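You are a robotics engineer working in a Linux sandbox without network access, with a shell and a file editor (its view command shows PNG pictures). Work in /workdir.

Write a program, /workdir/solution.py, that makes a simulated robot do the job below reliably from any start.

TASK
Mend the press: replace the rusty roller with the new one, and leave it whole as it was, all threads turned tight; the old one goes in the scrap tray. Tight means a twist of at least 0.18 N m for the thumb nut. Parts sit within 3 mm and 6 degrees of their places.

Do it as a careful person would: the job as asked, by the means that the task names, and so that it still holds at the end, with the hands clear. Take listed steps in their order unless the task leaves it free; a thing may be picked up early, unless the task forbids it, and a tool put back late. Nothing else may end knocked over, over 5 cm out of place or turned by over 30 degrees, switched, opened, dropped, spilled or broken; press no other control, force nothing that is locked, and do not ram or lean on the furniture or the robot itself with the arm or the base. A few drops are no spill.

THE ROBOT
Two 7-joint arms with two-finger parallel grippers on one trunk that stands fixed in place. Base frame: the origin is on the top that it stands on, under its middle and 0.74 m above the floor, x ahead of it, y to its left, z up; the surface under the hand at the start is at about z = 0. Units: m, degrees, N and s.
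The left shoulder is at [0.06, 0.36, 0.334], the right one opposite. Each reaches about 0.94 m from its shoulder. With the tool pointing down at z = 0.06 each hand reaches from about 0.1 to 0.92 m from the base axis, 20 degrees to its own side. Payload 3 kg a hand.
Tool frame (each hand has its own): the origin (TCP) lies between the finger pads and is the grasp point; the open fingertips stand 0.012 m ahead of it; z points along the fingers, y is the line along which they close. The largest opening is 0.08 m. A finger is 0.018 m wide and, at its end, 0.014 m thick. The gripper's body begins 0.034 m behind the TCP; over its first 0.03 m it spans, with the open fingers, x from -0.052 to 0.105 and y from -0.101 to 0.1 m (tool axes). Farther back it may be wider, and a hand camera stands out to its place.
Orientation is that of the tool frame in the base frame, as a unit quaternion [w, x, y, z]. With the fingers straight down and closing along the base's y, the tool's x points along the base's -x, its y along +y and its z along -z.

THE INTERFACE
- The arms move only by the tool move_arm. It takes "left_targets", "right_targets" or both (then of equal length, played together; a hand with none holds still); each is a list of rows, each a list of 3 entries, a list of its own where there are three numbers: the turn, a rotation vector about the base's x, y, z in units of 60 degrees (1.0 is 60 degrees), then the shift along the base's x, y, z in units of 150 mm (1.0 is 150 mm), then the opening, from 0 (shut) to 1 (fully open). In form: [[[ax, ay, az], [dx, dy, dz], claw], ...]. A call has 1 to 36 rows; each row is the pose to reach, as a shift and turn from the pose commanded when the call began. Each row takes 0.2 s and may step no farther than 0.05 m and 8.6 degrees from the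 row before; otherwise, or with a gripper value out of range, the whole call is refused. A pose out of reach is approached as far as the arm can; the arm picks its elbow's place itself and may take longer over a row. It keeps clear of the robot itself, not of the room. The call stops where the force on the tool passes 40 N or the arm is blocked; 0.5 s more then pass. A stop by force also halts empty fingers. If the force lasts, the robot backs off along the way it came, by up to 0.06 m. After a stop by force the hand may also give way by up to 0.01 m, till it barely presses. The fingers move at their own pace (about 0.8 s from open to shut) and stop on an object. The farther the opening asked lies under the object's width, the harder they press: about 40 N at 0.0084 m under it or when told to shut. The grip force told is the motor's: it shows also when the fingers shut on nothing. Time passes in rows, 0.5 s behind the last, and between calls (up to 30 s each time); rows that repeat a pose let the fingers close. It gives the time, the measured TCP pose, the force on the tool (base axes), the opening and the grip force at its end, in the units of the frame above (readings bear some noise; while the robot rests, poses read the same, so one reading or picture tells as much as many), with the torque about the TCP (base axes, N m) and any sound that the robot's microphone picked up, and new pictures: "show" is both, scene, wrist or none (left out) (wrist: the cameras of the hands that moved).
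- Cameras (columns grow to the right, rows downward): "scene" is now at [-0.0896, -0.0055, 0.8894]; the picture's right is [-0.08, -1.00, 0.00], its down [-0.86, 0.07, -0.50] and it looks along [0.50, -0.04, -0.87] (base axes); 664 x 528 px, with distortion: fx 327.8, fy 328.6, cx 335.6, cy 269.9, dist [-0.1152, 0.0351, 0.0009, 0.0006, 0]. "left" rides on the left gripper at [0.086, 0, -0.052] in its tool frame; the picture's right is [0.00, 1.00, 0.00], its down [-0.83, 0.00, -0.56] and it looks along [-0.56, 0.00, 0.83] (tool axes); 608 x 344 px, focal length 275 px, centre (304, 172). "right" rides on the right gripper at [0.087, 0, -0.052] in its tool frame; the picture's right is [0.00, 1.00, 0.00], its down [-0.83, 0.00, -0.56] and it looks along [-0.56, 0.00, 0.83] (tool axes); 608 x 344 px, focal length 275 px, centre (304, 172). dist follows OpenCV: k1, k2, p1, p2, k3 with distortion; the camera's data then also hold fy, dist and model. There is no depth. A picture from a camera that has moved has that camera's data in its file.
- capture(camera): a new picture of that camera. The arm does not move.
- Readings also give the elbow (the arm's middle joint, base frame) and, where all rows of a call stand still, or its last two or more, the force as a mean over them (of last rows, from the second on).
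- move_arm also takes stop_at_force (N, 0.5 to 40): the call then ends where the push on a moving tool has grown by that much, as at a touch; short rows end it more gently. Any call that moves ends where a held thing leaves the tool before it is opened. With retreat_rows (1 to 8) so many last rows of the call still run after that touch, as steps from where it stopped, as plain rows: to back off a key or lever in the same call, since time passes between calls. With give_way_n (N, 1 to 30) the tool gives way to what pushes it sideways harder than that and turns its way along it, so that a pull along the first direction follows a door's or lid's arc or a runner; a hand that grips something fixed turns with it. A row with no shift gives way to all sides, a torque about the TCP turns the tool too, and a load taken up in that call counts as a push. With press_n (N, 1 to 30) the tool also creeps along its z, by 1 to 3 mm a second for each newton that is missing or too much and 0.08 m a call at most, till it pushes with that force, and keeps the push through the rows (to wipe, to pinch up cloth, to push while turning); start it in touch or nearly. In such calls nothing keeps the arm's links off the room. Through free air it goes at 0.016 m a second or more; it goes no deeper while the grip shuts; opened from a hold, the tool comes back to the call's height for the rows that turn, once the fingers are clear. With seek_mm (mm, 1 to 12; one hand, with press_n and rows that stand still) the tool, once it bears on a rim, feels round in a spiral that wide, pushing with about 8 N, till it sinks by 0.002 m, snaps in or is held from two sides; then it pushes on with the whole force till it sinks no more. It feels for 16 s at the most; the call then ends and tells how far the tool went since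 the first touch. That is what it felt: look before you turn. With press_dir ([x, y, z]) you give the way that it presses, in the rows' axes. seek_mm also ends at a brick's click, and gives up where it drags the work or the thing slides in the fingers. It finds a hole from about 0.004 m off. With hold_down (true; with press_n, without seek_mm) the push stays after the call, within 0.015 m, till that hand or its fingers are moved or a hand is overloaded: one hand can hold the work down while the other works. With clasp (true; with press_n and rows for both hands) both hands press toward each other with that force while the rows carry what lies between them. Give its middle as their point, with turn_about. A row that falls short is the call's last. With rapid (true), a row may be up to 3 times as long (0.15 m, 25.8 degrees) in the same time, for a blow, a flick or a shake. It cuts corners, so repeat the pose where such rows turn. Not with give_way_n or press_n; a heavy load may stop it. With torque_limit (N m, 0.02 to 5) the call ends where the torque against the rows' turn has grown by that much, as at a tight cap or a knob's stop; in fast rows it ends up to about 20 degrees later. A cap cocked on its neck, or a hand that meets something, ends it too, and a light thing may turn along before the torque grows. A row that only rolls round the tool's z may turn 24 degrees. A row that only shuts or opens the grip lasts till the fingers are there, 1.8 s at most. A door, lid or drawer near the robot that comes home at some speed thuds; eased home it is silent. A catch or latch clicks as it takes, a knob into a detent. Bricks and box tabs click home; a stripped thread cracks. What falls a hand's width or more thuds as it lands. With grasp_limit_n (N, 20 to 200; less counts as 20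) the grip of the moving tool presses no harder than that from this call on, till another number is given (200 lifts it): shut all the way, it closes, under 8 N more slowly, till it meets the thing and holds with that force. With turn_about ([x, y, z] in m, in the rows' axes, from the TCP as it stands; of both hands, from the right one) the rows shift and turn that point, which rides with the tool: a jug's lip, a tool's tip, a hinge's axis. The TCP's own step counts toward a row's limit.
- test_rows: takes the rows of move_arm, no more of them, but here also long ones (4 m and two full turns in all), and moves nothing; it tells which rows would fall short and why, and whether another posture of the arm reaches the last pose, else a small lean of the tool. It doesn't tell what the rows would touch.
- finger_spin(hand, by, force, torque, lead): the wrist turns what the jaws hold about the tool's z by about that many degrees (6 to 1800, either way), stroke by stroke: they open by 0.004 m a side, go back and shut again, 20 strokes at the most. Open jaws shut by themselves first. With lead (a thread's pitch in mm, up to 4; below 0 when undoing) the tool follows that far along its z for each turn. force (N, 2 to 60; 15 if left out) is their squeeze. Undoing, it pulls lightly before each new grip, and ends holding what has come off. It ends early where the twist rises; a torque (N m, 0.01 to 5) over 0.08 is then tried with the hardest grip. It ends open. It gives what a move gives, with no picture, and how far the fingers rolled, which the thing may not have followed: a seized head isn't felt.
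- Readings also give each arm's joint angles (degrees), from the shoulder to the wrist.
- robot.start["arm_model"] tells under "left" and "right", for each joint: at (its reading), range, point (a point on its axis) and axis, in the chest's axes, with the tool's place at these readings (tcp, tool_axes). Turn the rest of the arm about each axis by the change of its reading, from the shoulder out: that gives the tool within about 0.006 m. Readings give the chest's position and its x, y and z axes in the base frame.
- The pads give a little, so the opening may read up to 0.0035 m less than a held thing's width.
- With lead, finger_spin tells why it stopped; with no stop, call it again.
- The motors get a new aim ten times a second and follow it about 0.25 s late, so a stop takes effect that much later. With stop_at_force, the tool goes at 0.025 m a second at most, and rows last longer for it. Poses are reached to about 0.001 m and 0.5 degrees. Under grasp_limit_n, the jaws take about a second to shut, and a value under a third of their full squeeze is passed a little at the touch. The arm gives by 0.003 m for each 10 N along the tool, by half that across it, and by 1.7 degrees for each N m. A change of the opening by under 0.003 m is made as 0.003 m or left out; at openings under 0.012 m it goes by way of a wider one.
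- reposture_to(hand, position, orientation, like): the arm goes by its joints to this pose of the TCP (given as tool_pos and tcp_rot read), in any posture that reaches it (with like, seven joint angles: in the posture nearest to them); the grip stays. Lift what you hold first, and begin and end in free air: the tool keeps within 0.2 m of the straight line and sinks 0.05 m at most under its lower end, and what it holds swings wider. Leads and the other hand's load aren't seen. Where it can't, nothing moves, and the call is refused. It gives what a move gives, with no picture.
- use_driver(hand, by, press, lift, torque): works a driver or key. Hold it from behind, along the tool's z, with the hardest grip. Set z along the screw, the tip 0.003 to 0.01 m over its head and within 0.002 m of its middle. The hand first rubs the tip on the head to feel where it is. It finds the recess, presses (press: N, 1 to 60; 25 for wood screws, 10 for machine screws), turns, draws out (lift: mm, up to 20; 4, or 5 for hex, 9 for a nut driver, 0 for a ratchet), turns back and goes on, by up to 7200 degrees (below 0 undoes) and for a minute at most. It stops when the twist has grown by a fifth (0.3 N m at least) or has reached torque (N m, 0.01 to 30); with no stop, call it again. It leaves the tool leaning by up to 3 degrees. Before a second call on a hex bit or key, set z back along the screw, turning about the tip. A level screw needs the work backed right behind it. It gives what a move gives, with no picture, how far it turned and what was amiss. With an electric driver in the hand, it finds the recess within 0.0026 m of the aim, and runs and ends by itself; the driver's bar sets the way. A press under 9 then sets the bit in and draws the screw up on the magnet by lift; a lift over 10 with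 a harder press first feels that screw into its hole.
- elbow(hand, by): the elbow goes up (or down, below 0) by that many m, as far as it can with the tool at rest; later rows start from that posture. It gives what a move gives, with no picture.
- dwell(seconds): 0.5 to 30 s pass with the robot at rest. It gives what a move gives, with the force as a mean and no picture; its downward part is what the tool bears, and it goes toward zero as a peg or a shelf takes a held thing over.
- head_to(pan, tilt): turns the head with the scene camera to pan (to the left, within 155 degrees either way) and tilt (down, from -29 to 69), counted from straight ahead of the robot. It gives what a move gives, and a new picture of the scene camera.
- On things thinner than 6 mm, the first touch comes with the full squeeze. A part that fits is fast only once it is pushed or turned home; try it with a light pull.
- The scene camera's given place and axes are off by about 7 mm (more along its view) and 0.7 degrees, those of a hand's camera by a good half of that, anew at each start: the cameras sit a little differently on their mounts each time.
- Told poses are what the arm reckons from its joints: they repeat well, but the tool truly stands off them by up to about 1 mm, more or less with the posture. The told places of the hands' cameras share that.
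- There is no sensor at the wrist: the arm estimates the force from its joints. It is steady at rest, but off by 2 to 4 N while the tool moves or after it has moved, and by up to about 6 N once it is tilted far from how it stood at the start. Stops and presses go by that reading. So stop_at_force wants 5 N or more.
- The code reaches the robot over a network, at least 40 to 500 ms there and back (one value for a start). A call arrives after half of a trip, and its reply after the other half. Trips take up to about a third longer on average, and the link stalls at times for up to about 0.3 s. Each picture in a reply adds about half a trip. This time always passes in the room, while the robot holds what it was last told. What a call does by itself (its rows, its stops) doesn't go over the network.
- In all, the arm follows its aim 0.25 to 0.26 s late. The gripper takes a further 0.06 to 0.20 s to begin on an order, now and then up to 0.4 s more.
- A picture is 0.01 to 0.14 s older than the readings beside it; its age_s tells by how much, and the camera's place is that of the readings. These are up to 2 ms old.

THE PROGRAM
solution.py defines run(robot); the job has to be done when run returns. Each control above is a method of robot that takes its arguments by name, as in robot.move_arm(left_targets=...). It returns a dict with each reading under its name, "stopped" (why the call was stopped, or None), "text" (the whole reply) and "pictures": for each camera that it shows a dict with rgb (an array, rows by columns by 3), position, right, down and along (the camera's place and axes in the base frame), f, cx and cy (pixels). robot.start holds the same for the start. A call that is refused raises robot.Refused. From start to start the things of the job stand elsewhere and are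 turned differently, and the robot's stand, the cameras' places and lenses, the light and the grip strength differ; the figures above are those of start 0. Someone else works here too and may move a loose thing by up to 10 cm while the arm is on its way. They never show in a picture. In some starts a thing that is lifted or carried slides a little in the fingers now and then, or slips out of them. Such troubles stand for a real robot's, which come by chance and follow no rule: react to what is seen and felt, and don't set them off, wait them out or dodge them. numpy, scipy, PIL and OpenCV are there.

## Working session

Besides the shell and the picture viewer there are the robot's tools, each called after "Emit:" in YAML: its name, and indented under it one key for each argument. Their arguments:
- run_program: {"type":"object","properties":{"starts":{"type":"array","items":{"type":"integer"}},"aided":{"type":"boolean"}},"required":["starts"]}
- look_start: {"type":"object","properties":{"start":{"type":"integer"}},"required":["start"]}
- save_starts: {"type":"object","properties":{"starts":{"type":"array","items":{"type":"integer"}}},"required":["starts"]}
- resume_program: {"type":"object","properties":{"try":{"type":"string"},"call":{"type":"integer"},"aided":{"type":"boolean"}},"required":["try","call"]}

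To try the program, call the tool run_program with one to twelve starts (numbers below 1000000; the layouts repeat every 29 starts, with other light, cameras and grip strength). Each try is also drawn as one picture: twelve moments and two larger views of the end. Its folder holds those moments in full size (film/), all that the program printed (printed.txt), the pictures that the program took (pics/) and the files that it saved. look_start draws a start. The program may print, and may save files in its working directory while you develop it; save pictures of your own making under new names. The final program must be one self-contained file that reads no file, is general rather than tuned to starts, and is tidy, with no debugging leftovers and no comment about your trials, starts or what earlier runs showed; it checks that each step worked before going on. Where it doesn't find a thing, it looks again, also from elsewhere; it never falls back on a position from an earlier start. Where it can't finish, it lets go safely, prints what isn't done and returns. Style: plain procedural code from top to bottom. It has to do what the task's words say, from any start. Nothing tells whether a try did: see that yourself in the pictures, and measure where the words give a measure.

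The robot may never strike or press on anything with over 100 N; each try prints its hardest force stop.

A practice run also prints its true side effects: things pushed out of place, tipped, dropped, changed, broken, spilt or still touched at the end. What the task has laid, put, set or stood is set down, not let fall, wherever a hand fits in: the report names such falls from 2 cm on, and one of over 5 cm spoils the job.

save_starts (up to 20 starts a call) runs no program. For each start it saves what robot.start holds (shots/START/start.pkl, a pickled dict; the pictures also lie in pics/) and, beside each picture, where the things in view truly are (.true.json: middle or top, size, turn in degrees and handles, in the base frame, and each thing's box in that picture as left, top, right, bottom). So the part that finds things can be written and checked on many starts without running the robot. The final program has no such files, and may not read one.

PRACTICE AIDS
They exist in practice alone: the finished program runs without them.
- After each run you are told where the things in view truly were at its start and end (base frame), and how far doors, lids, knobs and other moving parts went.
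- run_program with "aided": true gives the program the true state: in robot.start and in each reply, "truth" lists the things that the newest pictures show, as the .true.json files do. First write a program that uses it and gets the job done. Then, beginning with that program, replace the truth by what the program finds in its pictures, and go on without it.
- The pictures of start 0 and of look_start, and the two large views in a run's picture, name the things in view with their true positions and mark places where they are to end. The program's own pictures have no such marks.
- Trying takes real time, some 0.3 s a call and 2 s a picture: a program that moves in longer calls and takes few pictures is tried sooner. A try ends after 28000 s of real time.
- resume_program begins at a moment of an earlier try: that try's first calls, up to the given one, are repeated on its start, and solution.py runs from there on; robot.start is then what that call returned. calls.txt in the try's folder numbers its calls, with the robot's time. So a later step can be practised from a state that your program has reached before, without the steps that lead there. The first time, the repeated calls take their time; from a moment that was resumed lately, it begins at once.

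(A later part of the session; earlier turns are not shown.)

Emit:
run_program:
  starts: [132,133,310,326,273,208,308,302,251,275,354,321]

```text
start 132: the program ran to its end; ended at 1578 s after 467 calls; force stops 0; side effects: none; picture: runs/041_start132/film.png
truly, at the start (base frame, m): new roller middle [0.305, -0.29, 0.025], turned -90.0 degrees; top cover middle [0.355, -0.05, 0.156], turned -90.0 degrees; press scrap top [0.44, 0.18, 0.013], turned -90.0 degrees; leaflet middle [0.618, 0.22, 0.133], turned -90.0 degrees; press crank middle [0.355, -0.062, 0.062], turned to -0.0 degrees (shut 0.0, open 360.0); die press frame middle [0.355, -0.05, 0.081], turned -90.0 degrees; tray middle [0.48, -0.6, 0.013], turned -90.0 degrees; scrap tray middle [0.44, 0.18, 0.023], turned -90.0 degrees; woodblock middle [0.325, -0.55, 0.012], turned -85.0 degrees
truly, at the end (base frame, m): new roller middle [0.355, -0.05, 0.102], turned -90.0 degrees; top plate middle [0.355, -0.049, 0.144], turned -90.0 degrees; top cover middle [0.355, -0.05, 0.156], turned -90.0 degrees; rusty roller middle [0.44, 0.181, 0.029], turned -90.0 degrees; press scrap top [0.44, 0.18, 0.013], turned -90.0 degrees; paint middle [0.32, -0.655, 0.025], turned -90.0 degrees; dabber middle [0.245, -0.605, 0.034], turned 90.0 degrees; woodblock middle [0.325, -0.55, 0.012], turned -85.0 degrees; tray middle [0.48, -0.6, 0.013], turned -90.0 degrees
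truly, parts that move: press crank turns from 0 (shut) to 360 (open) degrees: -0 at the start, -0 to -0 on the way, 0 at the end
Trying again: the left bearing block slipped out of the fingers.
The press is mended.

start 133: the program ran to its end; ended at 1494 s after 457 calls; force stops 0; side effects: none; picture: runs/041_start133/film.png
truly, at the start (base frame, m): new roller middle [0.305, -0.19, 0.025], turned -90.0 degrees; top cover middle [0.355, 0.05, 0.156], turned -90.0 degrees; press scrap top [0.44, 0.28, 0.013], turned -90.0 degrees; leaflet middle [0.618, 0.32, 0.133], turned -90.0 degrees; scrap tray middle [0.44, 0.28, 0.023], turned -90.0 degrees; press crank middle [0.355, 0.038, 0.062], turned to -0.0 degrees (shut 0.0, open 360.0); die press frame middle [0.355, 0.05, 0.081], turned -90.0 degrees; project board middle [0.355, 0.05, 0.008], turned -90.0 degrees
truly, at the end (base frame, m): new roller middle [0.355, 0.05, 0.102], turned -90.0 degrees; bearing block middle [0.355, 0.11, 0.12], turned -90.0 degrees; bearing block middle [0.355, -0.01, 0.12], turned -90.0 degrees; top plate middle [0.356, 0.051, 0.144], turned -90.0 degrees; top cover middle [0.356, 0.051, 0.156], turned -90.0 degrees; thumb nut middle [0.375, 0.11, 0.147], turned -177.0 degrees; rusty roller middle [0.44, 0.281, 0.029], turned -90.0 degrees; press scrap top [0.44, 0.28, 0.013], turned -90.0 degrees; paint middle [0.32, -0.555, 0.025], turned -90.0 degrees; dabber middle [0.245, -0.505, 0.034], turned 90.0 degrees; woodblock middle [0.325, -0.45, 0.012], turned -85.0 degrees; tray middle [0.48, -0.5, 0.013], turned -90.0 degrees
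truly, parts that move: press crank turns from 0 (shut) to 360 (open) degrees: -0 at the start, -0 to -0 on the way, -0 at the end
The press is mended.

start 310: the program ran to its end; ended at 1454 s after 445 calls; force stops 0; side effects: none; picture: runs/041_start310/film.png
truly, at the start (base frame, m): new roller middle [0.305, -0.19, 0.025], turned -90.0 degrees; top cover middle [0.355, 0.05, 0.156], turned -90.0 degrees; press scrap top [0.44, 0.28, 0.013], turned -90.0 degrees; leaflet middle [0.618, 0.32, 0.133], turned -90.0 degrees; scrap tray middle [0.44, 0.28, 0.023], turned -90.0 degrees; press crank middle [0.355, 0.038, 0.062], turned to -0.0 degrees (shut 0.0, open 360.0); die press frame middle [0.355, 0.05, 0.081], turned -90.0 degrees
truly, at the end (base frame, m): new roller middle [0.355, 0.05, 0.102], turned -90.0 degrees; bearing block middle [0.355, -0.011, 0.12], turned -90.0 degrees; top plate middle [0.355, 0.05, 0.144], turned -90.0 degrees; top cover middle [0.354, 0.049, 0.156], turned -89.0 degrees; thumb nut middle [0.375, 0.109, 0.147], turned -169.0 degrees; rusty roller middle [0.44, 0.28, 0.029], turned -90.0 degrees; press scrap top [0.44, 0.28, 0.013], turned -90.0 degrees; paint middle [0.32, -0.555, 0.025], turned -90.0 degrees; dabber middle [0.245, -0.505, 0.034], turned 90.0 degrees; woodblock middle [0.325, -0.45, 0.012], turned -85.0 degrees; tray middle [0.48, -0.5, 0.013], turned -90.0 degrees
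truly, parts that move: press crank turns from 0 (shut) to 360 (open) degrees: -0 at the start, -0 to -0 on the way, -0 at the end
The press is mended.

start 326: the program ran to its end; ended at 1568 s after 492 calls; force stops 0; side effects: none; picture: runs/041_start326/film.png
truly, at the start (base frame, m): new roller middle [0.305, -0.29, 0.025], turned -90.0 degrees; top cover middle [0.355, -0.05, 0.156], turned -90.0 degrees; press scrap top [0.44, 0.18, 0.013], turned -90.0 degrees; leaflet middle [0.618, 0.22, 0.133], turned -90.0 degrees; scrap tray middle [0.44, 0.18, 0.023], turned -90.0 degrees; press crank middle [0.355, -0.062, 0.062], turned to -0.0 degrees (shut 0.0, open 360.0); die press frame middle [0.355, -0.05, 0.081], turned -90.0 degrees
truly, at the end (base frame, m): new roller middle [0.355, -0.05, 0.102], turned -90.0 degrees; top plate middle [0.354, -0.05, 0.144], turned -90.0 degrees; top cover middle [0.354, -0.05, 0.156], turned -90.0 degrees; rusty roller middle [0.44, 0.181, 0.029], turned -90.0 degrees; press scrap top [0.44, 0.18, 0.013], turned -90.0 degrees; paint middle [0.32, -0.655, 0.025], turned -90.0 degrees; dabber middle [0.245, -0.605, 0.034], turned 90.0 degrees; woodblock middle [0.325, -0.55, 0.012], turned -85.0 degrees; tray middle [0.48, -0.6, 0.013], turned -90.0 degrees
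truly, parts that move: press crank turns from 0 (shut) to 360 (open) degrees: -0 at the start, -0 to -0 on the way, -0 at the end
Trying again: the left thumb nut has to be set down and taken afresh.
The press is mended.

start 273: the program ran to its end; ended at 1608 s after 525 calls; force stops 0; side effects: none; picture: runs/041_start273/film.png
truly, at the start (base frame, m): new roller middle [0.305, -0.29, 0.025], turned -90.0 degrees; top cover middle [0.355, -0.05, 0.156], turned -90.0 degrees; press scrap top [0.44, 0.18, 0.013], turned -90.0 degrees; leaflet middle [0.618, 0.22, 0.133], turned -90.0 degrees; press crank middle [0.355, -0.062, 0.062], turned to -0.0 degrees (shut 0.0, open 360.0); die press frame middle [0.355, -0.05, 0.081], turned -90.0 degrees; scrap tray middle [0.44, 0.18, 0.023], turned -90.0 degrees; project board middle [0.355, -0.05, 0.008], turned -90.0 degrees
truly, at the end (base frame, m): new roller middle [0.355, -0.05, 0.102], turned -90.0 degrees; top plate middle [0.355, -0.049, 0.144], turned -90.0 degrees; top cover middle [0.355, -0.049, 0.156], turned -90.0 degrees; rusty roller middle [0.441, 0.18, 0.029], turned -90.0 degrees; press scrap top [0.44, 0.18, 0.013], turned -90.0 degrees; paint middle [0.32, -0.655, 0.025], turned -90.0 degrees; dabber middle [0.245, -0.605, 0.034], turned 90.0 degrees; woodblock middle [0.325, -0.55, 0.012], turned -85.0 degrees; tray middle [0.48, -0.6, 0.013], turned -90.0 degrees
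truly, parts that move: press crank turns from 0 (shut) to 360 (open) degrees: -0 at the start, -0 to -0 on the way, -0 at the end
Trying again: the right bearing block slipped out of the fingers.
Trying again: the fingers did not get the right thumb nut.
The press is mended.

start 208: the program ran to its end; ended at 1585 s after 503 calls; force stops 0; side effects: none; picture: runs/041_start208/film.png
truly, at the start (base frame, m): new roller middle [0.305, -0.24, 0.025], turned -90.0 degrees; top cover middle [0.355, 0.0, 0.156], turned -90.0 degrees; press scrap top [0.44, 0.23, 0.013], turned -90.0 degrees; press crank middle [0.355, -0.012, 0.062], turned to -0.0 degrees (shut 0.0, open 360.0); leaflet middle [0.618, 0.27, 0.133], turned -90.0 degrees; die press frame middle [0.355, 0.0, 0.081], turned -90.0 degrees; project board middle [0.355, 0.0, 0.008], turned -90.0 degrees; scrap tray middle [0.44, 0.23, 0.023], turned -90.0 degrees
truly, at the end (base frame, m): new roller middle [0.355, -0.001, 0.102], turned -90.0 degrees; top plate middle [0.355, 0.0, 0.144], turned -90.0 degrees; top cover middle [0.356, -0.001, 0.156], turned -90.0 degrees; rusty roller middle [0.44, 0.23, 0.029], turned -90.0 degrees; press scrap top [0.44, 0.23, 0.013], turned -90.0 degrees; paint middle [0.32, -0.605, 0.025], turned -90.0 degrees; dabber middle [0.245, -0.555, 0.034], turned 90.0 degrees; woodblock middle [0.325, -0.5, 0.012], turned -85.0 degrees; tray middle [0.48, -0.55, 0.013], turned -90.0 degrees
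truly, parts that move: press crank turns from 0 (shut) to 360 (open) degrees: -0 at the start, -0 to -0 on the way, 0 at the end
Trying again: the right bearing block has to be set down and taken afresh.
The press is mended.

start 308: the program ran to its end; ended at 1614 s after 444 calls; force stops 0; side effects: none; picture: runs/041_start308/film.png
truly, at the start (base frame, m): new roller middle [0.255, -0.24, 0.025], turned -90.0 degrees; top cover middle [0.305, 0.0, 0.156], turned -90.0 degrees; press scrap top [0.39, 0.23, 0.013], turned -90.0 degrees; leaflet middle [0.568, 0.27, 0.133], turned -90.0 degrees; press crank middle [0.305, -0.012, 0.062], turned to -0.0 degrees (shut 0.0, open 360.0); die press frame middle [0.305, 0.0, 0.081], turned -90.0 degrees; scrap tray middle [0.39, 0.23, 0.023], turned -90.0 degrees
truly, at the end (base frame, m): new roller middle [0.305, -0.001, 0.102], turned -90.0 degrees; top plate middle [0.305, -0.001, 0.144], turned -90.0 degrees; top cover middle [0.305, -0.001, 0.156], turned -90.0 degrees; thumb nut middle [0.325, 0.06, 0.147], turned 121.0 degrees; rusty roller middle [0.39, 0.23, 0.029], turned -90.0 degrees; press scrap top [0.39, 0.23, 0.013], turned -90.0 degrees; paint middle [0.27, -0.605, 0.025], turned -90.0 degrees; woodblock middle [0.275, -0.5, 0.012], turned -85.0 degrees; tray middle [0.43, -0.55, 0.013], turned -90.0 degrees
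truly, parts that move: press crank turns from 0 (shut) to 360 (open) degrees: -0 at the start, -0 to -0 on the way, 0 at the end
The press is mended.

start 302: the program ran to its end; ended at 1689 s after 503 calls; force stops 0; side effects: none; picture: runs/041_start302/film.png
truly, at the start (base frame, m): new roller middle [0.305, -0.29, 0.025], turned -90.0 degrees; top cover middle [0.355, -0.05, 0.156], turned -90.0 degrees; press scrap top [0.44, 0.18, 0.013], turned -90.0 degrees; leaflet middle [0.618, 0.22, 0.133], turned -90.0 degrees; scrap tray middle [0.44, 0.18, 0.023], turned -90.0 degrees
truly, at the end (base frame, m): new roller middle [0.355, -0.05, 0.102], turned -90.0 degrees; bearing block middle [0.354, -0.11, 0.12], turned -90.0 degrees; top plate middle [0.355, -0.05, 0.144], turned -90.0 degrees; top cover middle [0.355, -0.05, 0.156], turned -90.0 degrees; rusty roller middle [0.441, 0.181, 0.029], turned -90.0 degrees; press scrap top [0.44, 0.18, 0.013], turned -90.0 degrees; paint middle [0.32, -0.655, 0.025], turned -90.0 degrees; dabber middle [0.245, -0.605, 0.034], turned 90.0 degrees; woodblock middle [0.325, -0.55, 0.012], turned -85.0 degrees; tray middle [0.48, -0.6, 0.013], turned -90.0 degrees
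truly, parts that move: press crank turns from 0 (shut) to 360 (open) degrees: -0 at the start, -0 to -0 on the way, 0 at the end
Trying again: the fingers did not get the right bearing block.
Trying again: the right bearing block has to be set down and taken afresh.
The press is mended.

start 251: the program ran to its end; ended at 1622 s after 521 calls; force stops 0; side effects: none; picture: runs/041_start251/film.png
truly, at the start (base frame, m): new roller middle [0.305, -0.29, 0.025], turned -90.0 degrees; top cover middle [0.355, -0.05, 0.156], turned -90.0 degrees; press scrap top [0.44, 0.18, 0.013], turned -90.0 degrees; leaflet middle [0.618, 0.22, 0.133], turned -90.0 degrees; tray middle [0.48, -0.6, 0.013], turned -90.0 degrees; woodblock middle [0.325, -0.55, 0.012], turned -85.0 degrees
truly, at the end (base frame, m): new roller middle [0.355, -0.05, 0.102], turned -90.0 degrees; top plate middle [0.356, -0.05, 0.144], turned -90.0 degrees; top cover middle [0.355, -0.049, 0.156], turned -90.0 degrees; thumb nut middle [0.375, 0.01, 0.147], turned 29.0 degrees; rusty roller middle [0.44, 0.18, 0.029], turned -90.0 degrees; press scrap top [0.44, 0.18, 0.013], turned -90.0 degrees; paint middle [0.32, -0.655, 0.025], turned -90.0 degrees; dabber middle [0.245, -0.605, 0.034], turned 90.0 degrees; woodblock middle [0.325, -0.55, 0.012], turned -85.0 degrees; tray middle [0.48, -0.6, 0.013], turned -90.0 degrees
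truly, parts that move: press crank turns from 0 (shut) to 360 (open) degrees: -0 at the start, -0 to -0 on the way, 0 at the end
Trying again: the left thumb nut has to be set down and taken afresh.
The press is mended.

start 275: the program ran to its end; ended at 1557 s after 451 calls; force stops 0; side effects: none; picture: runs/041_start275/film.png
truly, at the start (base frame, m): new roller middle [0.255, -0.24, 0.025], turned -90.0 degrees; top cover middle [0.305, 0.0, 0.156], turned -90.0 degrees; press scrap top [0.39, 0.23, 0.013], turned -90.0 degrees; leaflet middle [0.568, 0.27, 0.133], turned -90.0 degrees; press crank middle [0.305, -0.012, 0.062], turned to -0.0 degrees (shut 0.0, open 360.0); scrap tray middle [0.39, 0.23, 0.023], turned -90.0 degrees
truly, at the end (base frame, m): new roller middle [0.304, -0.001, 0.102], turned -90.0 degrees; bearing block middle [0.304, 0.059, 0.12], turned -90.0 degrees; bearing block middle [0.304, -0.061, 0.12], turned -90.0 degrees; top plate middle [0.304, 0.0, 0.144], turned -90.0 degrees; top cover middle [0.305, -0.001, 0.156], turned -90.0 degrees; rusty roller middle [0.39, 0.231, 0.029], turned -90.0 degrees; press scrap top [0.39, 0.231, 0.013], turned -90.0 degrees; paint middle [0.27, -0.605, 0.025], turned -90.0 degrees; woodblock middle [0.275, -0.5, 0.012], turned -85.0 degrees; tray middle [0.43, -0.55, 0.013], turned -90.0 degrees
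truly, parts that move: press crank turns from 0 (shut) to 360 (open) degrees: -0 at the start, -0 to -0 on the way, 0 at the end
The press is mended.

start 354: the program ran to its end; ended at 1408 s after 434 calls; force stops 0; side effects: none; picture: runs/041_start354/film.png
truly, at the start (base frame, m): new roller middle [0.255, -0.29, 0.025], turned -90.0 degrees; top cover middle [0.305, -0.05, 0.156], turned -90.0 degrees; press scrap top [0.39, 0.18, 0.013], turned -90.0 degrees; leaflet middle [0.568, 0.22, 0.133], turned -90.0 degrees; press crank middle [0.305, -0.062, 0.062], turned to -0.0 degrees (shut 0.0, open 360.0); die press frame middle [0.305, -0.05, 0.081], turned -90.0 degrees; scrap tray middle [0.39, 0.18, 0.023], turned -90.0 degrees
truly, at the end (base frame, m): new roller middle [0.305, -0.05, 0.102], turned -91.0 degrees; bearing block middle [0.305, -0.11, 0.12], turned -90.0 degrees; top plate middle [0.305, -0.05, 0.144], turned -90.0 degrees; top cover middle [0.304, -0.049, 0.156], turned -90.0 degrees; thumb nut middle [0.325, 0.01, 0.147], turned -133.0 degrees; rusty roller middle [0.39, 0.181, 0.029], turned -90.0 degrees; press scrap top [0.39, 0.18, 0.013], turned -90.0 degrees; paint middle [0.27, -0.655, 0.025], turned -90.0 degrees; woodblock middle [0.275, -0.55, 0.012], turned -85.0 degrees; tray middle [0.43, -0.6, 0.013], turned -90.0 degrees; door lever middle [0.722, 0.762, 0.281], turned to -0.0 degrees (shut 0.0, open 40.0)
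truly, parts that move: press crank turns from 0 (shut) to 360 (open) degrees: -0 at the start, -0 to -0 on the way, -0 at the end; door lever turns from 0 (shut) to 40 (open) degrees: -0 at the start, -0 to -0 on the way, -0 at the end
The press is mended.

start 321: the program ran to its end; ended at 1472 s after 468 calls; force stops 0; side effects: none; picture: runs/041_start321/film.png
truly, at the start (base frame, m): new roller middle [0.305, -0.29, 0.025], turned -90.0 degrees; top cover middle [0.355, -0.05, 0.156], turned -90.0 degrees; press scrap top [0.44, 0.18, 0.013], turned -90.0 degrees; leaflet middle [0.618, 0.22, 0.133], turned -90.0 degrees; press crank middle [0.355, -0.062, 0.062], turned to -0.0 degrees (shut 0.0, open 360.0); tray middle [0.48, -0.6, 0.013], turned -90.0 degrees; woodblock middle [0.325, -0.55, 0.012], turned -85.0 degrees
truly, at the end (base frame, m): new roller middle [0.354, -0.051, 0.102], turned -90.0 degrees; top plate middle [0.354, -0.05, 0.144], turned -90.0 degrees; top cover middle [0.355, -0.05, 0.156], turned -90.0 degrees; rusty roller middle [0.44, 0.18, 0.029], turned -90.0 degrees; press scrap top [0.44, 0.18, 0.013], turned -90.0 degrees; paint middle [0.32, -0.655, 0.025], turned -90.0 degrees; dabber middle [0.245, -0.605, 0.034], turned 90.0 degrees; woodblock middle [0.325, -0.55, 0.012], turned -85.0 degrees; tray middle [0.48, -0.6, 0.013], turned -90.0 degrees
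truly, parts that move: press crank turns from 0 (shut) to 360 (open) degrees: -0 at the start, -0 to -0 on the way, -0 at the end
The press is mended.
```

View /workdir/runs/041_start302/film.png

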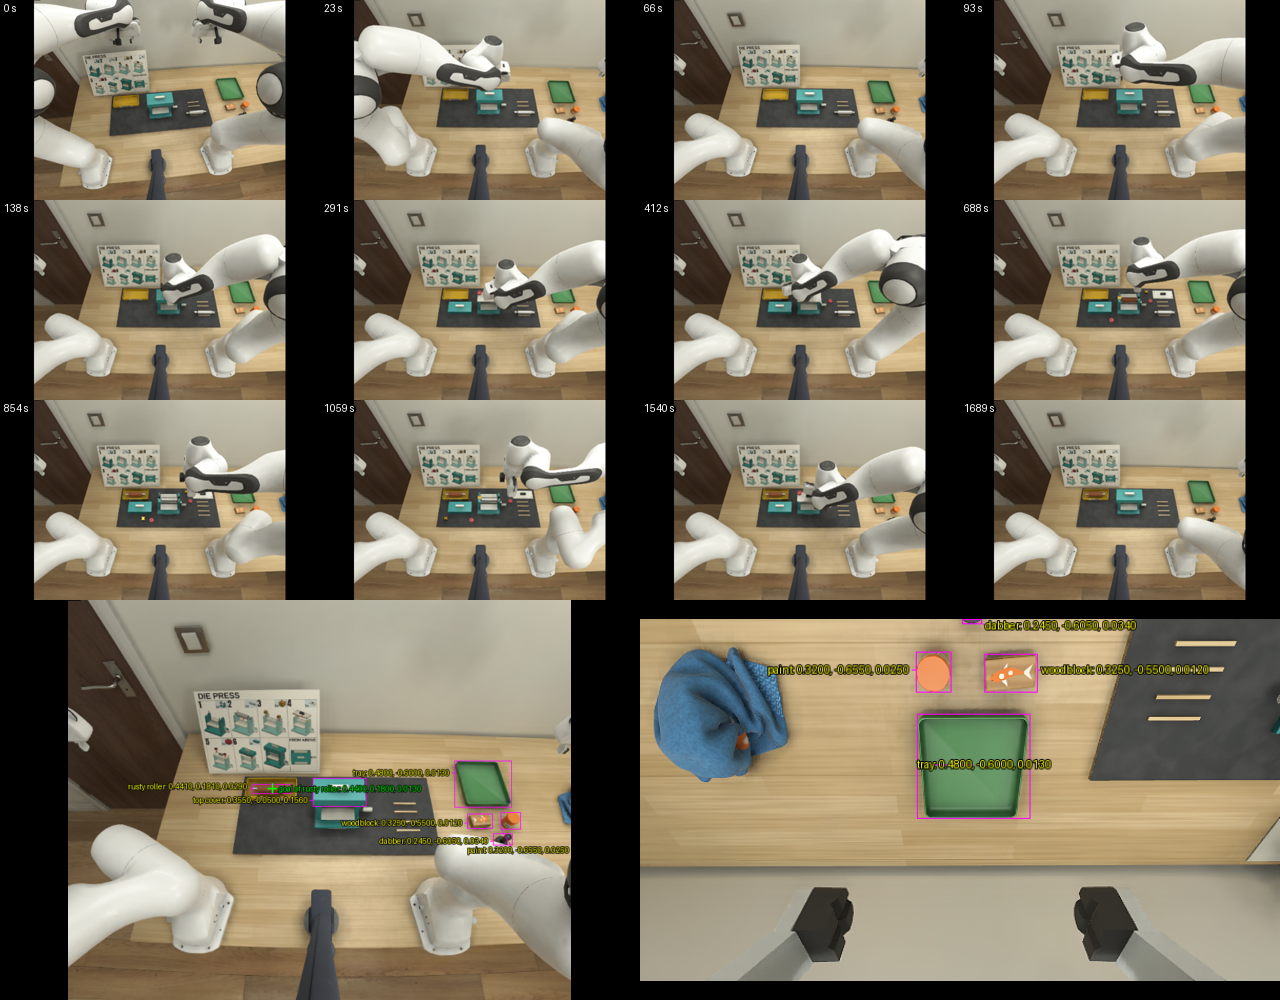

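```bash
cd /workdir && python3 dev/mont2.py 041_start302 270 400; cat dev/mont2.py
```

```text
import cv2, numpy as np, json, sys, glob
run=sys.argv[1]; lo,hi=int(sys.argv[2]),int(sys.argv[3]); cols=int(sys.argv[4]) if len(sys.argv)>4 else 4
fs=[f[:-4] for f in sorted(glob.glob('/workdir/runs/%s/pics/*.png'%run)) if lo<=int(f.split('/')[-1].split('_')[0])<=hi]
ims=[]
for f in fs:
    im=cv2.resize(cv2.imread(f+'.png'),(608,344)); j=json.load(open(f+'.json')); cv2.putText(im,'%s %s'%(f.split('/')[-1],np.round(j.get('position',0),3)),(5,18),0,.6,(0,255,255),2); ims.append(cv2.resize(im,None,fx=3/cols,fy=3/cols,interpolation=cv2.INTER_AREA))
ims+= [ims[0]*0]*(-len(ims)%cols)
cv2.imwrite('/workdir/v/m.png',np.vstack([np.hstack(ims[i:i+cols]) for i in range(0,len(ims),cols)]))
```

View /workdir/v/m.png

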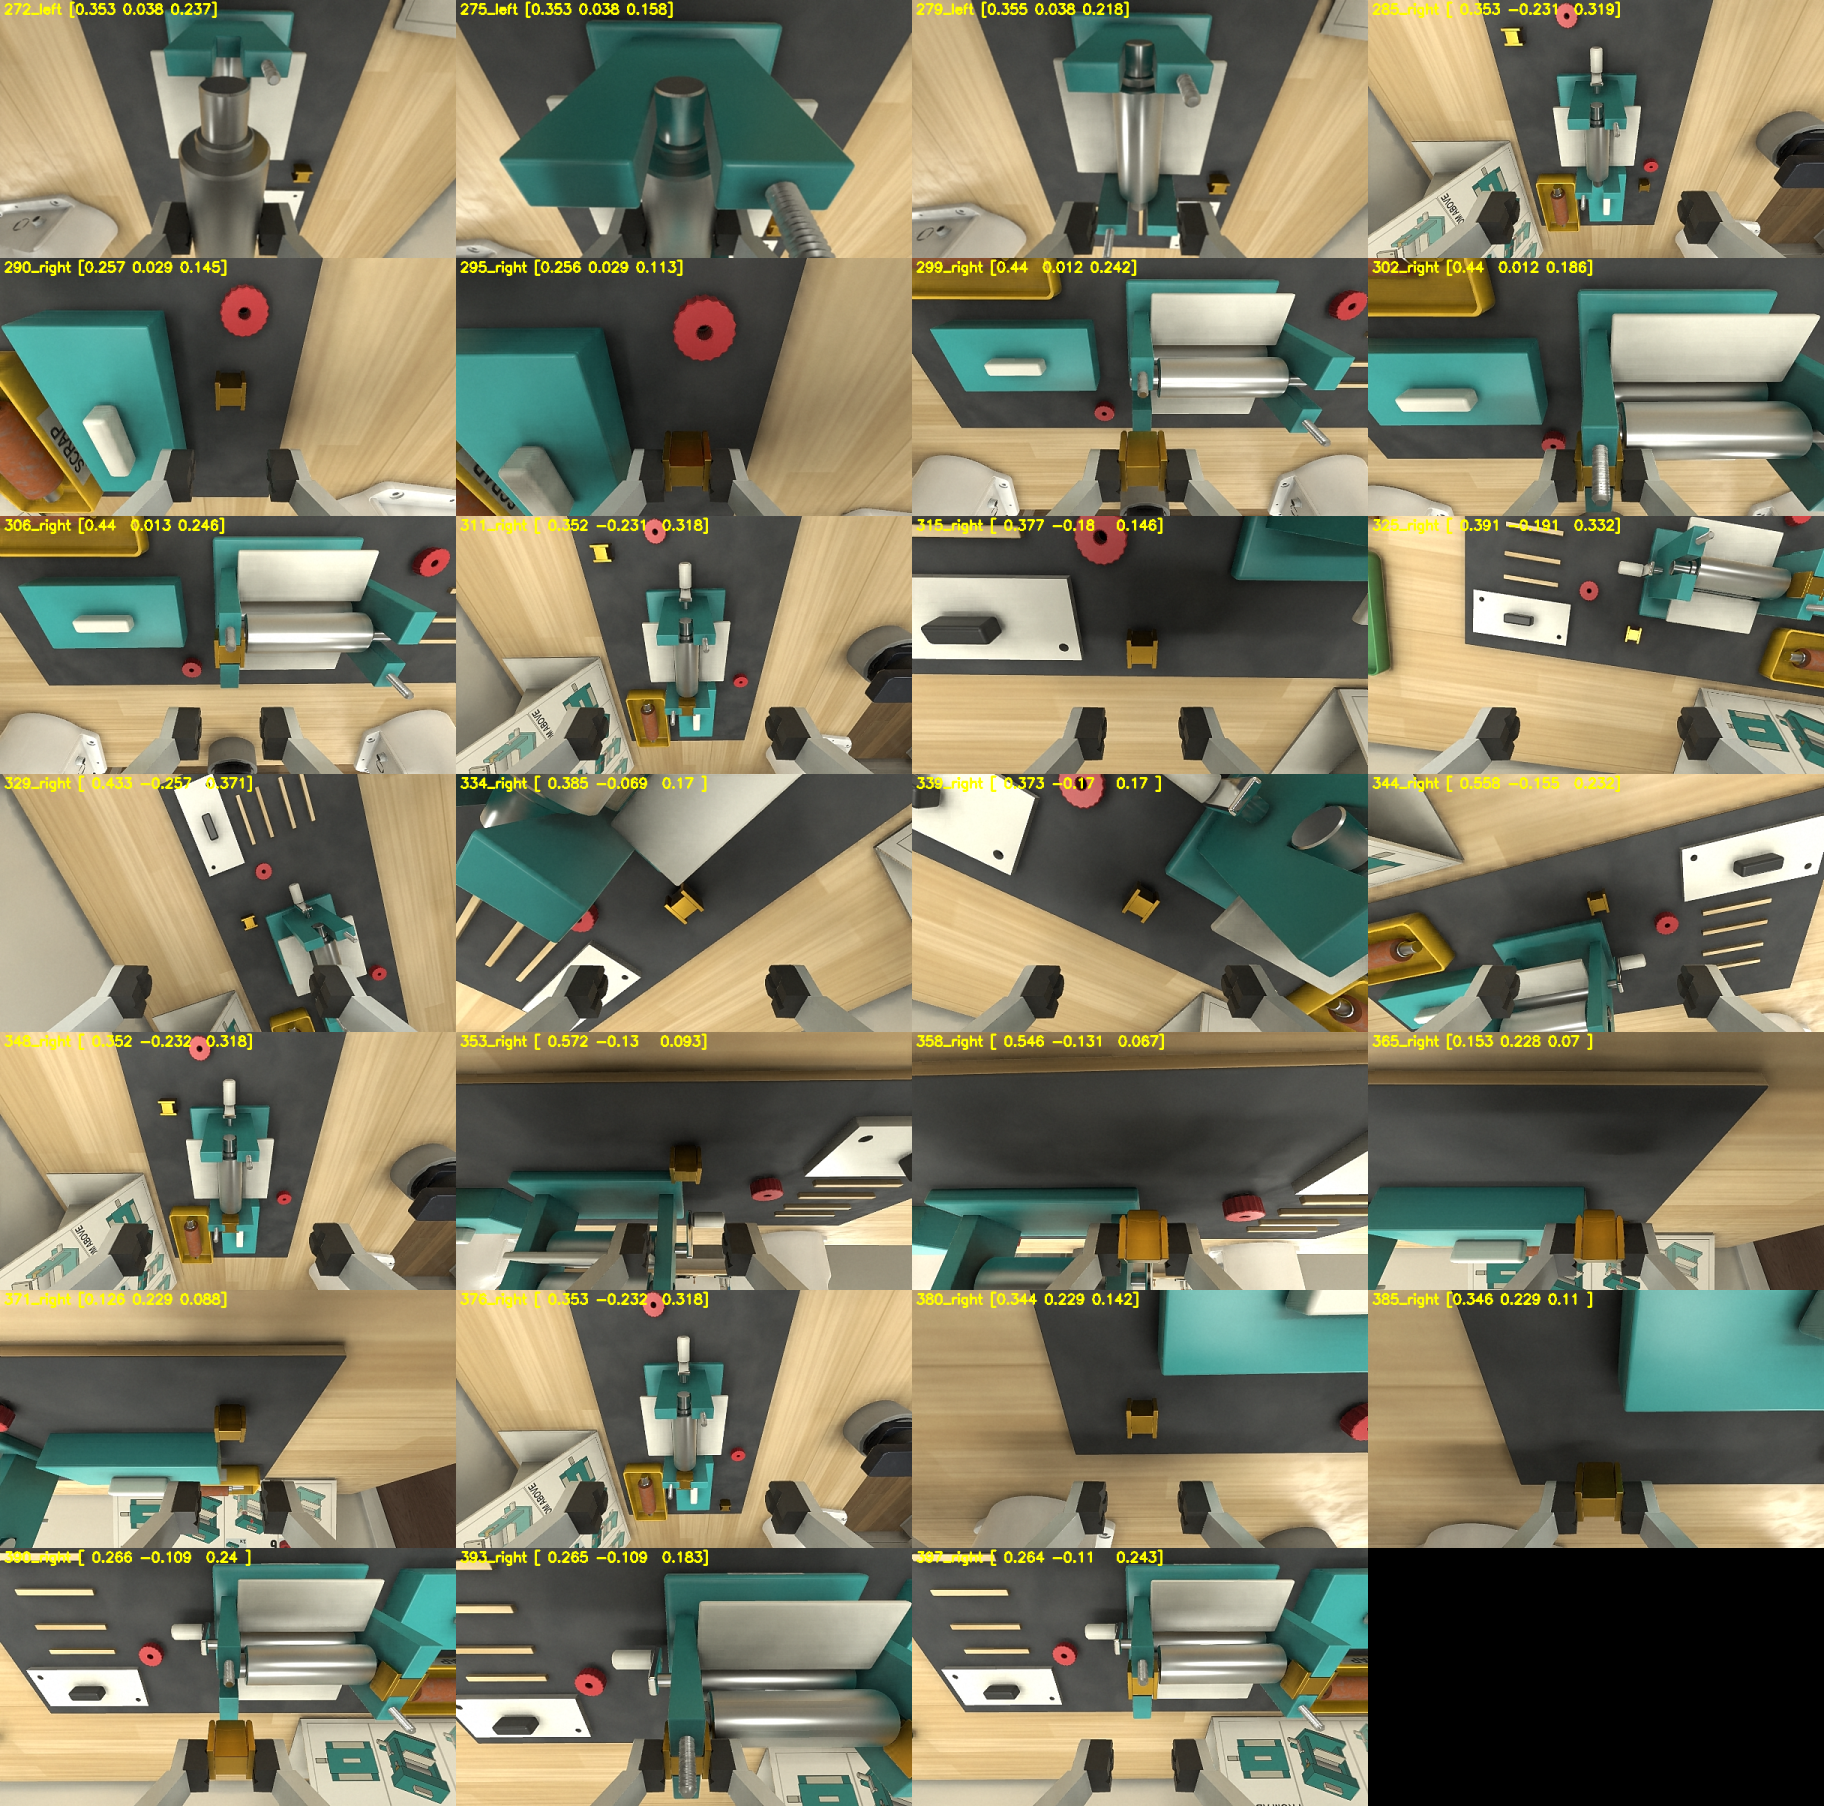

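Emit:
run_program:
  starts: [136,137,138,139,140,141,142,143,144,145,146,147]

```text
start 136: the program ran to its end; ended at 2054 s after 647 calls; force stops 0; side effects: none; picture: runs/042_start136/film.png
truly, at the start (base frame, m): new roller middle [0.305, -0.19, 0.025], turned -90.0 degrees; top cover middle [0.355, 0.05, 0.156], turned -90.0 degrees; press scrap top [0.44, 0.28, 0.013], turned -90.0 degrees; leaflet middle [0.618, 0.32, 0.133], turned -90.0 degrees; scrap tray middle [0.44, 0.28, 0.023], turned -90.0 degrees; press crank middle [0.355, 0.038, 0.062], turned to -0.0 degrees (shut 0.0, open 360.0); die press frame middle [0.355, 0.05, 0.081], turned -90.0 degrees
truly, at the end (base frame, m): new roller middle [0.356, 0.05, 0.102], turned -90.0 degrees; bearing block middle [0.355, 0.11, 0.12], turned -90.0 degrees; bearing block middle [0.356, -0.01, 0.12], turned -90.0 degrees; top plate middle [0.356, 0.051, 0.144], turned -90.0 degrees; top cover middle [0.355, 0.051, 0.156], turned -89.0 degrees; thumb nut middle [0.336, -0.01, 0.147], turned -147.0 degrees; rusty roller middle [0.441, 0.281, 0.029], turned -90.0 degrees; press scrap top [0.441, 0.28, 0.013], turned -90.0 degrees; paint middle [0.32, -0.555, 0.025], turned -90.0 degrees; dabber middle [0.245, -0.505, 0.034], turned 90.0 degrees; woodblock middle [0.325, -0.45, 0.012], turned -85.0 degrees; tray middle [0.48, -0.5, 0.013], turned -90.0 degrees
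truly, parts that move: press crank turns from 0 (shut) to 360 (open) degrees: -0 at the start, -0 to -0 on the way, -0 at the end
Trying again: the right thumb nut slipped out of the fingers.
Trying again: the left bearing block slipped out of the fingers.
Trying again: the left bearing block has to be set down and taken afresh.
Trying again: the arm fell short.
Trying again: the left bearing block slipped out of the fingers.
Trying again: the left bearing block has to be set down and taken afresh.
Trying again: the left bearing block slipped out of the fingers.
Trying again: the left bearing block has to be set down and taken afresh.
The press is mended.

start 137: the program ran to its end; ended at 1691 s after 525 calls; force stops 0; side effects: none; picture: runs/042_start137/film.png
truly, at the start (base frame, m): new roller middle [0.255, -0.24, 0.025], turned -90.0 degrees; top cover middle [0.305, 0.0, 0.156], turned -90.0 degrees; press scrap top [0.39, 0.23, 0.013], turned -90.0 degrees; leaflet middle [0.568, 0.27, 0.133], turned -90.0 degrees; scrap tray middle [0.39, 0.23, 0.023], turned -90.0 degrees
truly, at the end (base frame, m): new roller middle [0.305, -0.002, 0.102], turned -91.0 degrees; bearing block middle [0.303, -0.062, 0.12], turned -91.0 degrees; top plate middle [0.305, -0.001, 0.144], turned -91.0 degrees; top cover middle [0.306, -0.001, 0.156], turned -91.0 degrees; rusty roller middle [0.391, 0.231, 0.029], turned -90.0 degrees; press scrap top [0.39, 0.23, 0.013], turned -90.0 degrees; paint middle [0.27, -0.605, 0.025], turned -90.0 degrees; woodblock middle [0.275, -0.5, 0.012], turned -85.0 degrees; tray middle [0.43, -0.55, 0.013], turned -90.0 degrees
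truly, parts that move: press crank turns from 0 (shut) to 360 (open) degrees: -0 at the start, -0 to -0 on the way, -0 at the end
Trying again: the fingers did not get the right bearing block.
Trying again: the right bearing block has to be set down and taken afresh.
The press is mended.

start 138: the program ran to its end; ended at 1487 s after 457 calls; force stops 0; side effects: none; picture: runs/042_start138/film.png
truly, at the start (base frame, m): new roller middle [0.305, -0.29, 0.025], turned -90.0 degrees; bearing block middle [0.355, -0.11, 0.12], turned -90.0 degrees; top cover middle [0.355, -0.05, 0.156], turned -90.0 degrees; rusty roller middle [0.355, -0.05, 0.102], turned -90.0 degrees; press scrap top [0.44, 0.18, 0.013], turned -90.0 degrees; leaflet middle [0.618, 0.22, 0.133], turned -90.0 degrees; scrap tray middle [0.44, 0.18, 0.023], turned -90.0 degrees; press crank middle [0.355, -0.062, 0.062], turned to -0.0 degrees (shut 0.0, open 360.0); die press frame middle [0.355, -0.05, 0.081], turned -90.0 degrees; project board middle [0.355, -0.05, 0.008], turned -90.0 degrees; woodblock middle [0.325, -0.55, 0.012], turned -85.0 degrees
truly, at the end (base frame, m): new roller middle [0.355, -0.05, 0.102], turned -90.0 degrees; bearing block middle [0.355, -0.11, 0.12], turned -90.0 degrees; top plate middle [0.355, -0.05, 0.144], turned -90.0 degrees; top cover middle [0.356, -0.05, 0.156], turned -90.0 degrees; rusty roller middle [0.44, 0.18, 0.029], turned -90.0 degrees; press scrap top [0.44, 0.18, 0.013], turned -90.0 degrees; paint middle [0.32, -0.655, 0.025], turned -90.0 degrees; dabber middle [0.245, -0.605, 0.034], turned 90.0 degrees; woodblock middle [0.325, -0.55, 0.012], turned -85.0 degrees; tray middle [0.48, -0.6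, 0.013], turned -90.0 degrees
truly, parts that move: press crank turns from 0 (shut) to 360 (open) degrees: -0 at the start, -0 to -0 on the way, 0 at the end
The press is mended.

start 139: the program ran to its end; ended at 1930 s after 659 calls; force stops 0; side effects: none; picture: runs/042_start139/film.png
truly, at the start (base frame, m): new roller middle [0.305, -0.19, 0.025], turned -90.0 degrees; top cover middle [0.355, 0.05, 0.156], turned -90.0 degrees; press scrap top [0.44, 0.28, 0.013], turned -90.0 degrees; leaflet middle [0.618, 0.32, 0.133], turned -90.0 degrees; scrap tray middle [0.44, 0.28, 0.023], turned -90.0 degrees; press crank middle [0.355, 0.038, 0.062], turned to -0.0 degrees (shut 0.0, open 360.0); die press frame middle [0.355, 0.05, 0.081], turned -90.0 degrees; tray middle [0.48, -0.5, 0.013], turned -90.0 degrees
truly, at the end (base frame, m): new roller middle [0.355, 0.049, 0.102], turned -90.0 degrees; bearing block middle [0.355, 0.109, 0.12], turned -89.0 degrees; bearing block middle [0.355, -0.01, 0.12], turned -91.0 degrees; top cover middle [0.356, 0.05, 0.156], turned -90.0 degrees; thumb nut middle [0.335, -0.01, 0.147], turned -142.0 degrees; rusty roller middle [0.44, 0.28, 0.029], turned -90.0 degrees; press scrap top [0.44, 0.28, 0.013], turned -90.0 degrees; paint middle [0.32, -0.555, 0.025], turned -90.0 degrees; dabber middle [0.245, -0.505, 0.034], turned 90.0 degrees; woodblock middle [0.325, -0.45, 0.012], turned -85.0 degrees; tray middle [0.48, -0.5, 0.013], turned -90.0 degrees
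truly, parts that move: press crank turns from 0 (shut) to 360 (open) degrees: -0 at the start, -0 to -0 on the way, -0 at the end
Trying again: the left thumb nut slipped out of the fingers.
Trying again: the fingers did not get the left bearing block.
Trying again: the left bearing block has to be set down and taken afresh.
Trying again: the left bearing block slipped out of the fingers.
Trying again: the left bearing block has to be set down and taken afresh.
Trying again: the left bearing block slipped out of the fingers.
Trying again: the left bearing block has to be set down and taken afresh.
The press is mended.

start 140: the program ran to its end; ended at 1651 s after 547 calls; force stops 0; side effects: none; picture: runs/042_start140/film.png
truly, at the start (base frame, m): new roller middle [0.255, -0.24, 0.025], turned -90.0 degrees; top cover middle [0.305, 0.0, 0.156], turned -90.0 degrees; press scrap top [0.39, 0.23, 0.013], turned -90.0 degrees; leaflet middle [0.568, 0.27, 0.133], turned -90.0 degrees; scrap tray middle [0.39, 0.23, 0.023], turned -90.0 degrees
truly, at the end (base frame, m): new roller middle [0.304, -0.001, 0.102], turned -90.0 degrees; bearing block middle [0.305, 0.059, 0.12], turned -89.0 degrees; top plate middle [0.305, 0.0, 0.144], turned -90.0 degrees; top cover middle [0.305, 0.0, 0.156], turned -90.0 degrees; rusty roller middle [0.391, 0.23, 0.029], turned -90.0 degrees; press scrap top [0.39, 0.23, 0.013], turned -90.0 degrees; paint middle [0.27, -0.605, 0.025], turned -90.0 degrees; woodblock middle [0.275, -0.5, 0.012], turned -85.0 degrees; tray middle [0.43, -0.55, 0.013], turned -90.0 degrees
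truly, parts that move: press crank turns from 0 (shut) to 360 (open) degrees: -0 at the start, -0 to -0 on the way, -0 at the end
Trying again: the cover slipped out of the fingers.
The press is mended.

start 141: the program ran to its end; ended at 1479 s after 458 calls; force stops 0; side effects: none; picture: runs/042_start141/film.png
truly, at the start (base frame, m): new roller middle [0.305, -0.29, 0.025], turned -90.0 degrees; top cover middle [0.355, -0.05, 0.156], turned -90.0 degrees; press scrap top [0.44, 0.18, 0.013], turned -90.0 degrees; leaflet middle [0.618, 0.22, 0.133], turned -90.0 degrees; press crank middle [0.355, -0.062, 0.062], turned to -0.0 degrees (shut 0.0, open 360.0); die press frame middle [0.355, -0.05, 0.081], turned -90.0 degrees; scrap tray middle [0.44, 0.18, 0.023], turned -90.0 degrees; tray middle [0.48, -0.6, 0.013], turned -90.0 degrees
truly, at the end (base frame, m): new roller middle [0.355, -0.05, 0.102], turned -90.0 degrees; bearing block middle [0.355, -0.11, 0.12], turned -90.0 degrees; top plate middle [0.356, -0.05, 0.144], turned -90.0 degrees; top cover middle [0.355, -0.05, 0.156], turned -90.0 degrees; rusty roller middle [0.44, 0.18, 0.029], turned -90.0 degrees; press scrap top [0.44, 0.18, 0.013], turned -90.0 degrees; paint middle [0.32, -0.655, 0.025], turned -90.0 degrees; dabber middle [0.245, -0.605, 0.034], turned 90.0 degrees; woodblock middle [0.325, -0.55, 0.012], turned -85.0 degrees; tray middle [0.48, -0.6, 0.013], turned -90.0 degrees
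truly, parts that move: press crank turns from 0 (shut) to 360 (open) degrees: -0 at the start, -0 to -0 on the way, -0 at the end
The press is mended.

start 142: the program ran to its end; ended at 1464 s after 440 calls; force stops 0; side effects: none; picture: runs/042_start142/film.png
truly, at the start (base frame, m): new roller middle [0.305, -0.19, 0.025], turned -90.0 degrees; top cover middle [0.355, 0.05, 0.156], turned -90.0 degrees; press scrap top [0.44, 0.28, 0.013], turned -90.0 degrees; leaflet middle [0.618, 0.32, 0.133], turned -90.0 degrees; scrap tray middle [0.44, 0.28, 0.023], turned -90.0 degrees; press crank middle [0.355, 0.038, 0.062], turned to -0.0 degrees (shut 0.0, open 360.0); die press frame middle [0.355, 0.05, 0.081], turned -90.0 degrees; project board middle [0.355, 0.05, 0.008], turned -90.0 degrees
truly, at the end (base frame, m): new roller middle [0.355, 0.05, 0.102], turned -90.0 degrees; bearing block middle [0.355, 0.11, 0.12], turned -90.0 degrees; top plate middle [0.355, 0.049, 0.144], turned -90.0 degrees; top cover middle [0.355, 0.049, 0.156], turned -90.0 degrees; thumb nut middle [0.375, 0.11, 0.147], turned -166.0 degrees; rusty roller middle [0.44, 0.28, 0.029], turned -90.0 degrees; press scrap top [0.44, 0.28, 0.013], turned -90.0 degrees; paint middle [0.32, -0.555, 0.025], turned -90.0 degrees; dabber middle [0.245, -0.505, 0.034], turned 90.0 degrees; woodblock middle [0.325, -0.45, 0.012], turned -85.0 degrees; tray middle [0.48, -0.5, 0.013], turned -90.0 degrees
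truly, parts that move: press crank turns from 0 (shut) to 360 (open) degrees: -0 at the start, -0 to -0 on the way, 0 at the end
The press is mended.

start 143: the program ran to its end; ended at 1532 s after 459 calls; force stops 0; side effects: none; picture: runs/042_start143/film.png
truly, at the start (base frame, m): new roller middle [0.255, -0.24, 0.025], turned -90.0 degrees; top cover middle [0.305, 0.0, 0.156], turned -90.0 degrees; press scrap top [0.39, 0.23, 0.013], turned -90.0 degrees; leaflet middle [0.568, 0.27, 0.133], turned -90.0 degrees; press crank middle [0.305, -0.012, 0.062], turned to -0.0 degrees (shut 0.0, open 360.0); die press frame middle [0.305, 0.0, 0.081], turned -90.0 degrees; scrap tray middle [0.39, 0.23, 0.023], turned -90.0 degrees; project board middle [0.305, 0.0, 0.008], turned -90.0 degrees
truly, at the end (base frame, m): new roller middle [0.305, -0.001, 0.102], turned -90.0 degrees; top plate middle [0.305, 0.0, 0.144], turned -90.0 degrees; top cover middle [0.304, 0.0, 0.156], turned -90.0 degrees; thumb nut middle [0.325, 0.059, 0.147], turned 164.0 degrees; rusty roller middle [0.39, 0.231, 0.029], turned -90.0 degrees; press scrap top [0.39, 0.23, 0.013], turned -90.0 degrees; paint middle [0.27, -0.605, 0.025], turned -90.0 degrees; woodblock middle [0.275, -0.5, 0.012], turned -85.0 degrees; tray middle [0.43, -0.55, 0.013], turned -90.0 degrees
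truly, parts that move: press crank turns from 0 (shut) to 360 (open) degrees: -0 at the start, -0 to -0 on the way, 0 at the end
The press is mended.

start 144: the program ran to its end; ended at 1575 s after 491 calls; force stops 0; side effects: none; picture: runs/042_start144/film.png
truly, at the start (base frame, m): new roller middle [0.305, -0.29, 0.025], turned -90.0 degrees; top cover middle [0.355, -0.05, 0.156], turned -90.0 degrees; press scrap top [0.44, 0.18, 0.013], turned -90.0 degrees; leaflet middle [0.618, 0.22, 0.133], turned -90.0 degrees; scrap tray middle [0.44, 0.18, 0.023], turned -90.0 degrees; press crank middle [0.355, -0.062, 0.062], turned to -0.0 degrees (shut 0.0, open 360.0); die press frame middle [0.355, -0.05, 0.081], turned -90.0 degrees; project board middle [0.355, -0.05, 0.008], turned -90.0 degrees
truly, at the end (base frame, m): new roller middle [0.355, -0.05, 0.102], turned -91.0 degrees; top plate middle [0.355, -0.05, 0.144], turned -90.0 degrees; top cover middle [0.355, -0.05, 0.156], turned -91.0 degrees; rusty roller middle [0.44, 0.181, 0.029], turned -90.0 degrees; press scrap top [0.44, 0.18, 0.013], turned -90.0 degrees; paint middle [0.32, -0.655, 0.025], turned -90.0 degrees; dabber middle [0.245, -0.605, 0.034], turned 90.0 degrees; woodblock middle [0.325, -0.55, 0.012], turned -85.0 degrees; tray middle [0.48, -0.6, 0.013], turned -90.0 degrees
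truly, parts that move: press crank turns from 0 (shut) to 360 (open) degrees: -0 at the start, -0 to -0 on the way, -0 at the end
The press is mended.

start 145: the program ran to its end; ended at 1735 s after 530 calls; force stops 0; side effects: none; picture: runs/042_start145/film.png
truly, at the start (base frame, m): new roller middle [0.305, -0.24, 0.025], turned -90.0 degrees; top cover middle [0.355, 0.0, 0.156], turned -90.0 degrees; press scrap top [0.44, 0.23, 0.013], turned -90.0 degrees; leaflet middle [0.618, 0.27, 0.133], turned -90.0 degrees; scrap tray middle [0.44, 0.23, 0.023], turned -90.0 degrees
truly, at the end (base frame, m): new roller middle [0.355, -0.001, 0.102], turned -90.0 degrees; top plate middle [0.355, 0.0, 0.144], turned -90.0 degrees; top cover middle [0.356, 0.0, 0.156], turned -90.0 degrees; rusty roller middle [0.44, 0.23, 0.029], turned -90.0 degrees; press scrap top [0.44, 0.23, 0.013], turned -90.0 degrees; paint middle [0.32, -0.605, 0.025], turned -90.0 degrees; dabber middle [0.245, -0.555, 0.034], turned 90.0 degrees; woodblock middle [0.325, -0.5, 0.012], turned -85.0 degrees; tray middle [0.48, -0.55, 0.013], turned -90.0 degrees
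truly, parts that move: press crank turns from 0 (shut) to 360 (open) degrees: -0 at the start, -0 to -0 on the way, 0 at the end
Trying again: the left bearing block slipped out of the fingers.
Trying again: the right bearing block slipped out of the fingers.
The press is mended.

start 146: the program ran to its end; ended at 1879 s after 538 calls; force stops 0; side effects: none; picture: runs/042_start146/film.png
truly, at the start (base frame, m): new roller middle [0.255, -0.29, 0.025], turned -90.0 degrees; top cover middle [0.305, -0.05, 0.156], turned -90.0 degrees; press scrap top [0.39, 0.18, 0.013], turned -90.0 degrees; press crank middle [0.305, -0.062, 0.062], turned to -0.0 degrees (shut 0.0, open 360.0); leaflet middle [0.568, 0.22, 0.133], turned -90.0 degrees; die press frame middle [0.305, -0.05, 0.081], turned -90.0 degrees; project board middle [0.305, -0.05, 0.008], turned -90.0 degrees; scrap tray middle [0.39, 0.18, 0.023], turned -90.0 degrees
truly, at the end (base frame, m): new roller middle [0.305, -0.051, 0.102], turned -91.0 degrees; bearing block middle [0.305, 0.009, 0.12], turned -91.0 degrees; bearing block middle [0.304, -0.111, 0.12], turned -91.0 degrees; top plate middle [0.305, -0.049, 0.144], turned -91.0 degrees; top cover middle [0.306, -0.049, 0.156], turned -91.0 degrees; thumb nut middle [0.325, 0.01, 0.147], turned -155.0 degrees; thumb nut middle [0.284, -0.11, 0.147], turned -164.0 degrees; rusty roller middle [0.39, 0.181, 0.029], turned -90.0 degrees; press scrap top [0.39, 0.18, 0.013], turned -90.0 degrees; paint middle [0.27, -0.655, 0.025], turned -90.0 degrees; woodblock middle [0.275, -0.55, 0.012], turned -85.0 degrees; tray middle [0.43, -0.6, 0.013], turned -90.0 degrees; door lever middle [0.722, 0.762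, 0.281], turned to -0.0 degrees (shut 0.0, open 40.0)
truly, parts that move: press crank turns from 0 (shut) to 360 (open) degrees: -0 at the start, -0 to -0 on the way, 0 at the end; door lever turns from 0 (shut) to 40 (open) degrees: -0 at the start, -0 to -0 on the way, -0 at the end
The press is mended.

start 147: the program ran to its end; ended at 1432 s after 434 calls; force stops 0; side effects: none; picture: runs/042_start147/film.png
truly, at the start (base frame, m): new roller middle [0.305, -0.29, 0.025], turned -90.0 degrees; top cover middle [0.355, -0.05, 0.156], turned -90.0 degrees; press scrap top [0.44, 0.18, 0.013], turned -90.0 degrees; leaflet middle [0.618, 0.22, 0.133], turned -90.0 degrees; press crank middle [0.355, -0.062, 0.062], turned to -0.0 degrees (shut 0.0, open 360.0); die press frame middle [0.355, -0.05, 0.081], turned -90.0 degrees; scrap tray middle [0.44, 0.18, 0.023], turned -90.0 degrees; woodblock middle [0.325, -0.55, 0.012], turned -85.0 degrees; tray middle [0.48, -0.6, 0.013], turned -90.0 degrees
truly, at the end (base frame, m): new roller middle [0.355, -0.051, 0.102], turned -90.0 degrees; top plate middle [0.355, -0.05, 0.144], turned -90.0 degrees; top cover middle [0.356, -0.049, 0.156], turned -90.0 degrees; rusty roller middle [0.44, 0.181, 0.029], turned -90.0 degrees; press scrap top [0.44, 0.18, 0.013], turned -90.0 degrees; paint middle [0.32, -0.655, 0.025], turned -90.0 degrees; dabber middle [0.245, -0.605, 0.034], turned 90.0 degrees; woodblock middle [0.325, -0.55, 0.012], turned -85.0 degrees; tray middle [0.48, -0.6, 0.013], turned -90.0 degrees
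truly, parts that move: press crank turns from 0 (shut) to 360 (open) degrees: -0 at the start, -0 to -0 on the way, 0 at the end
The press is mended.
```

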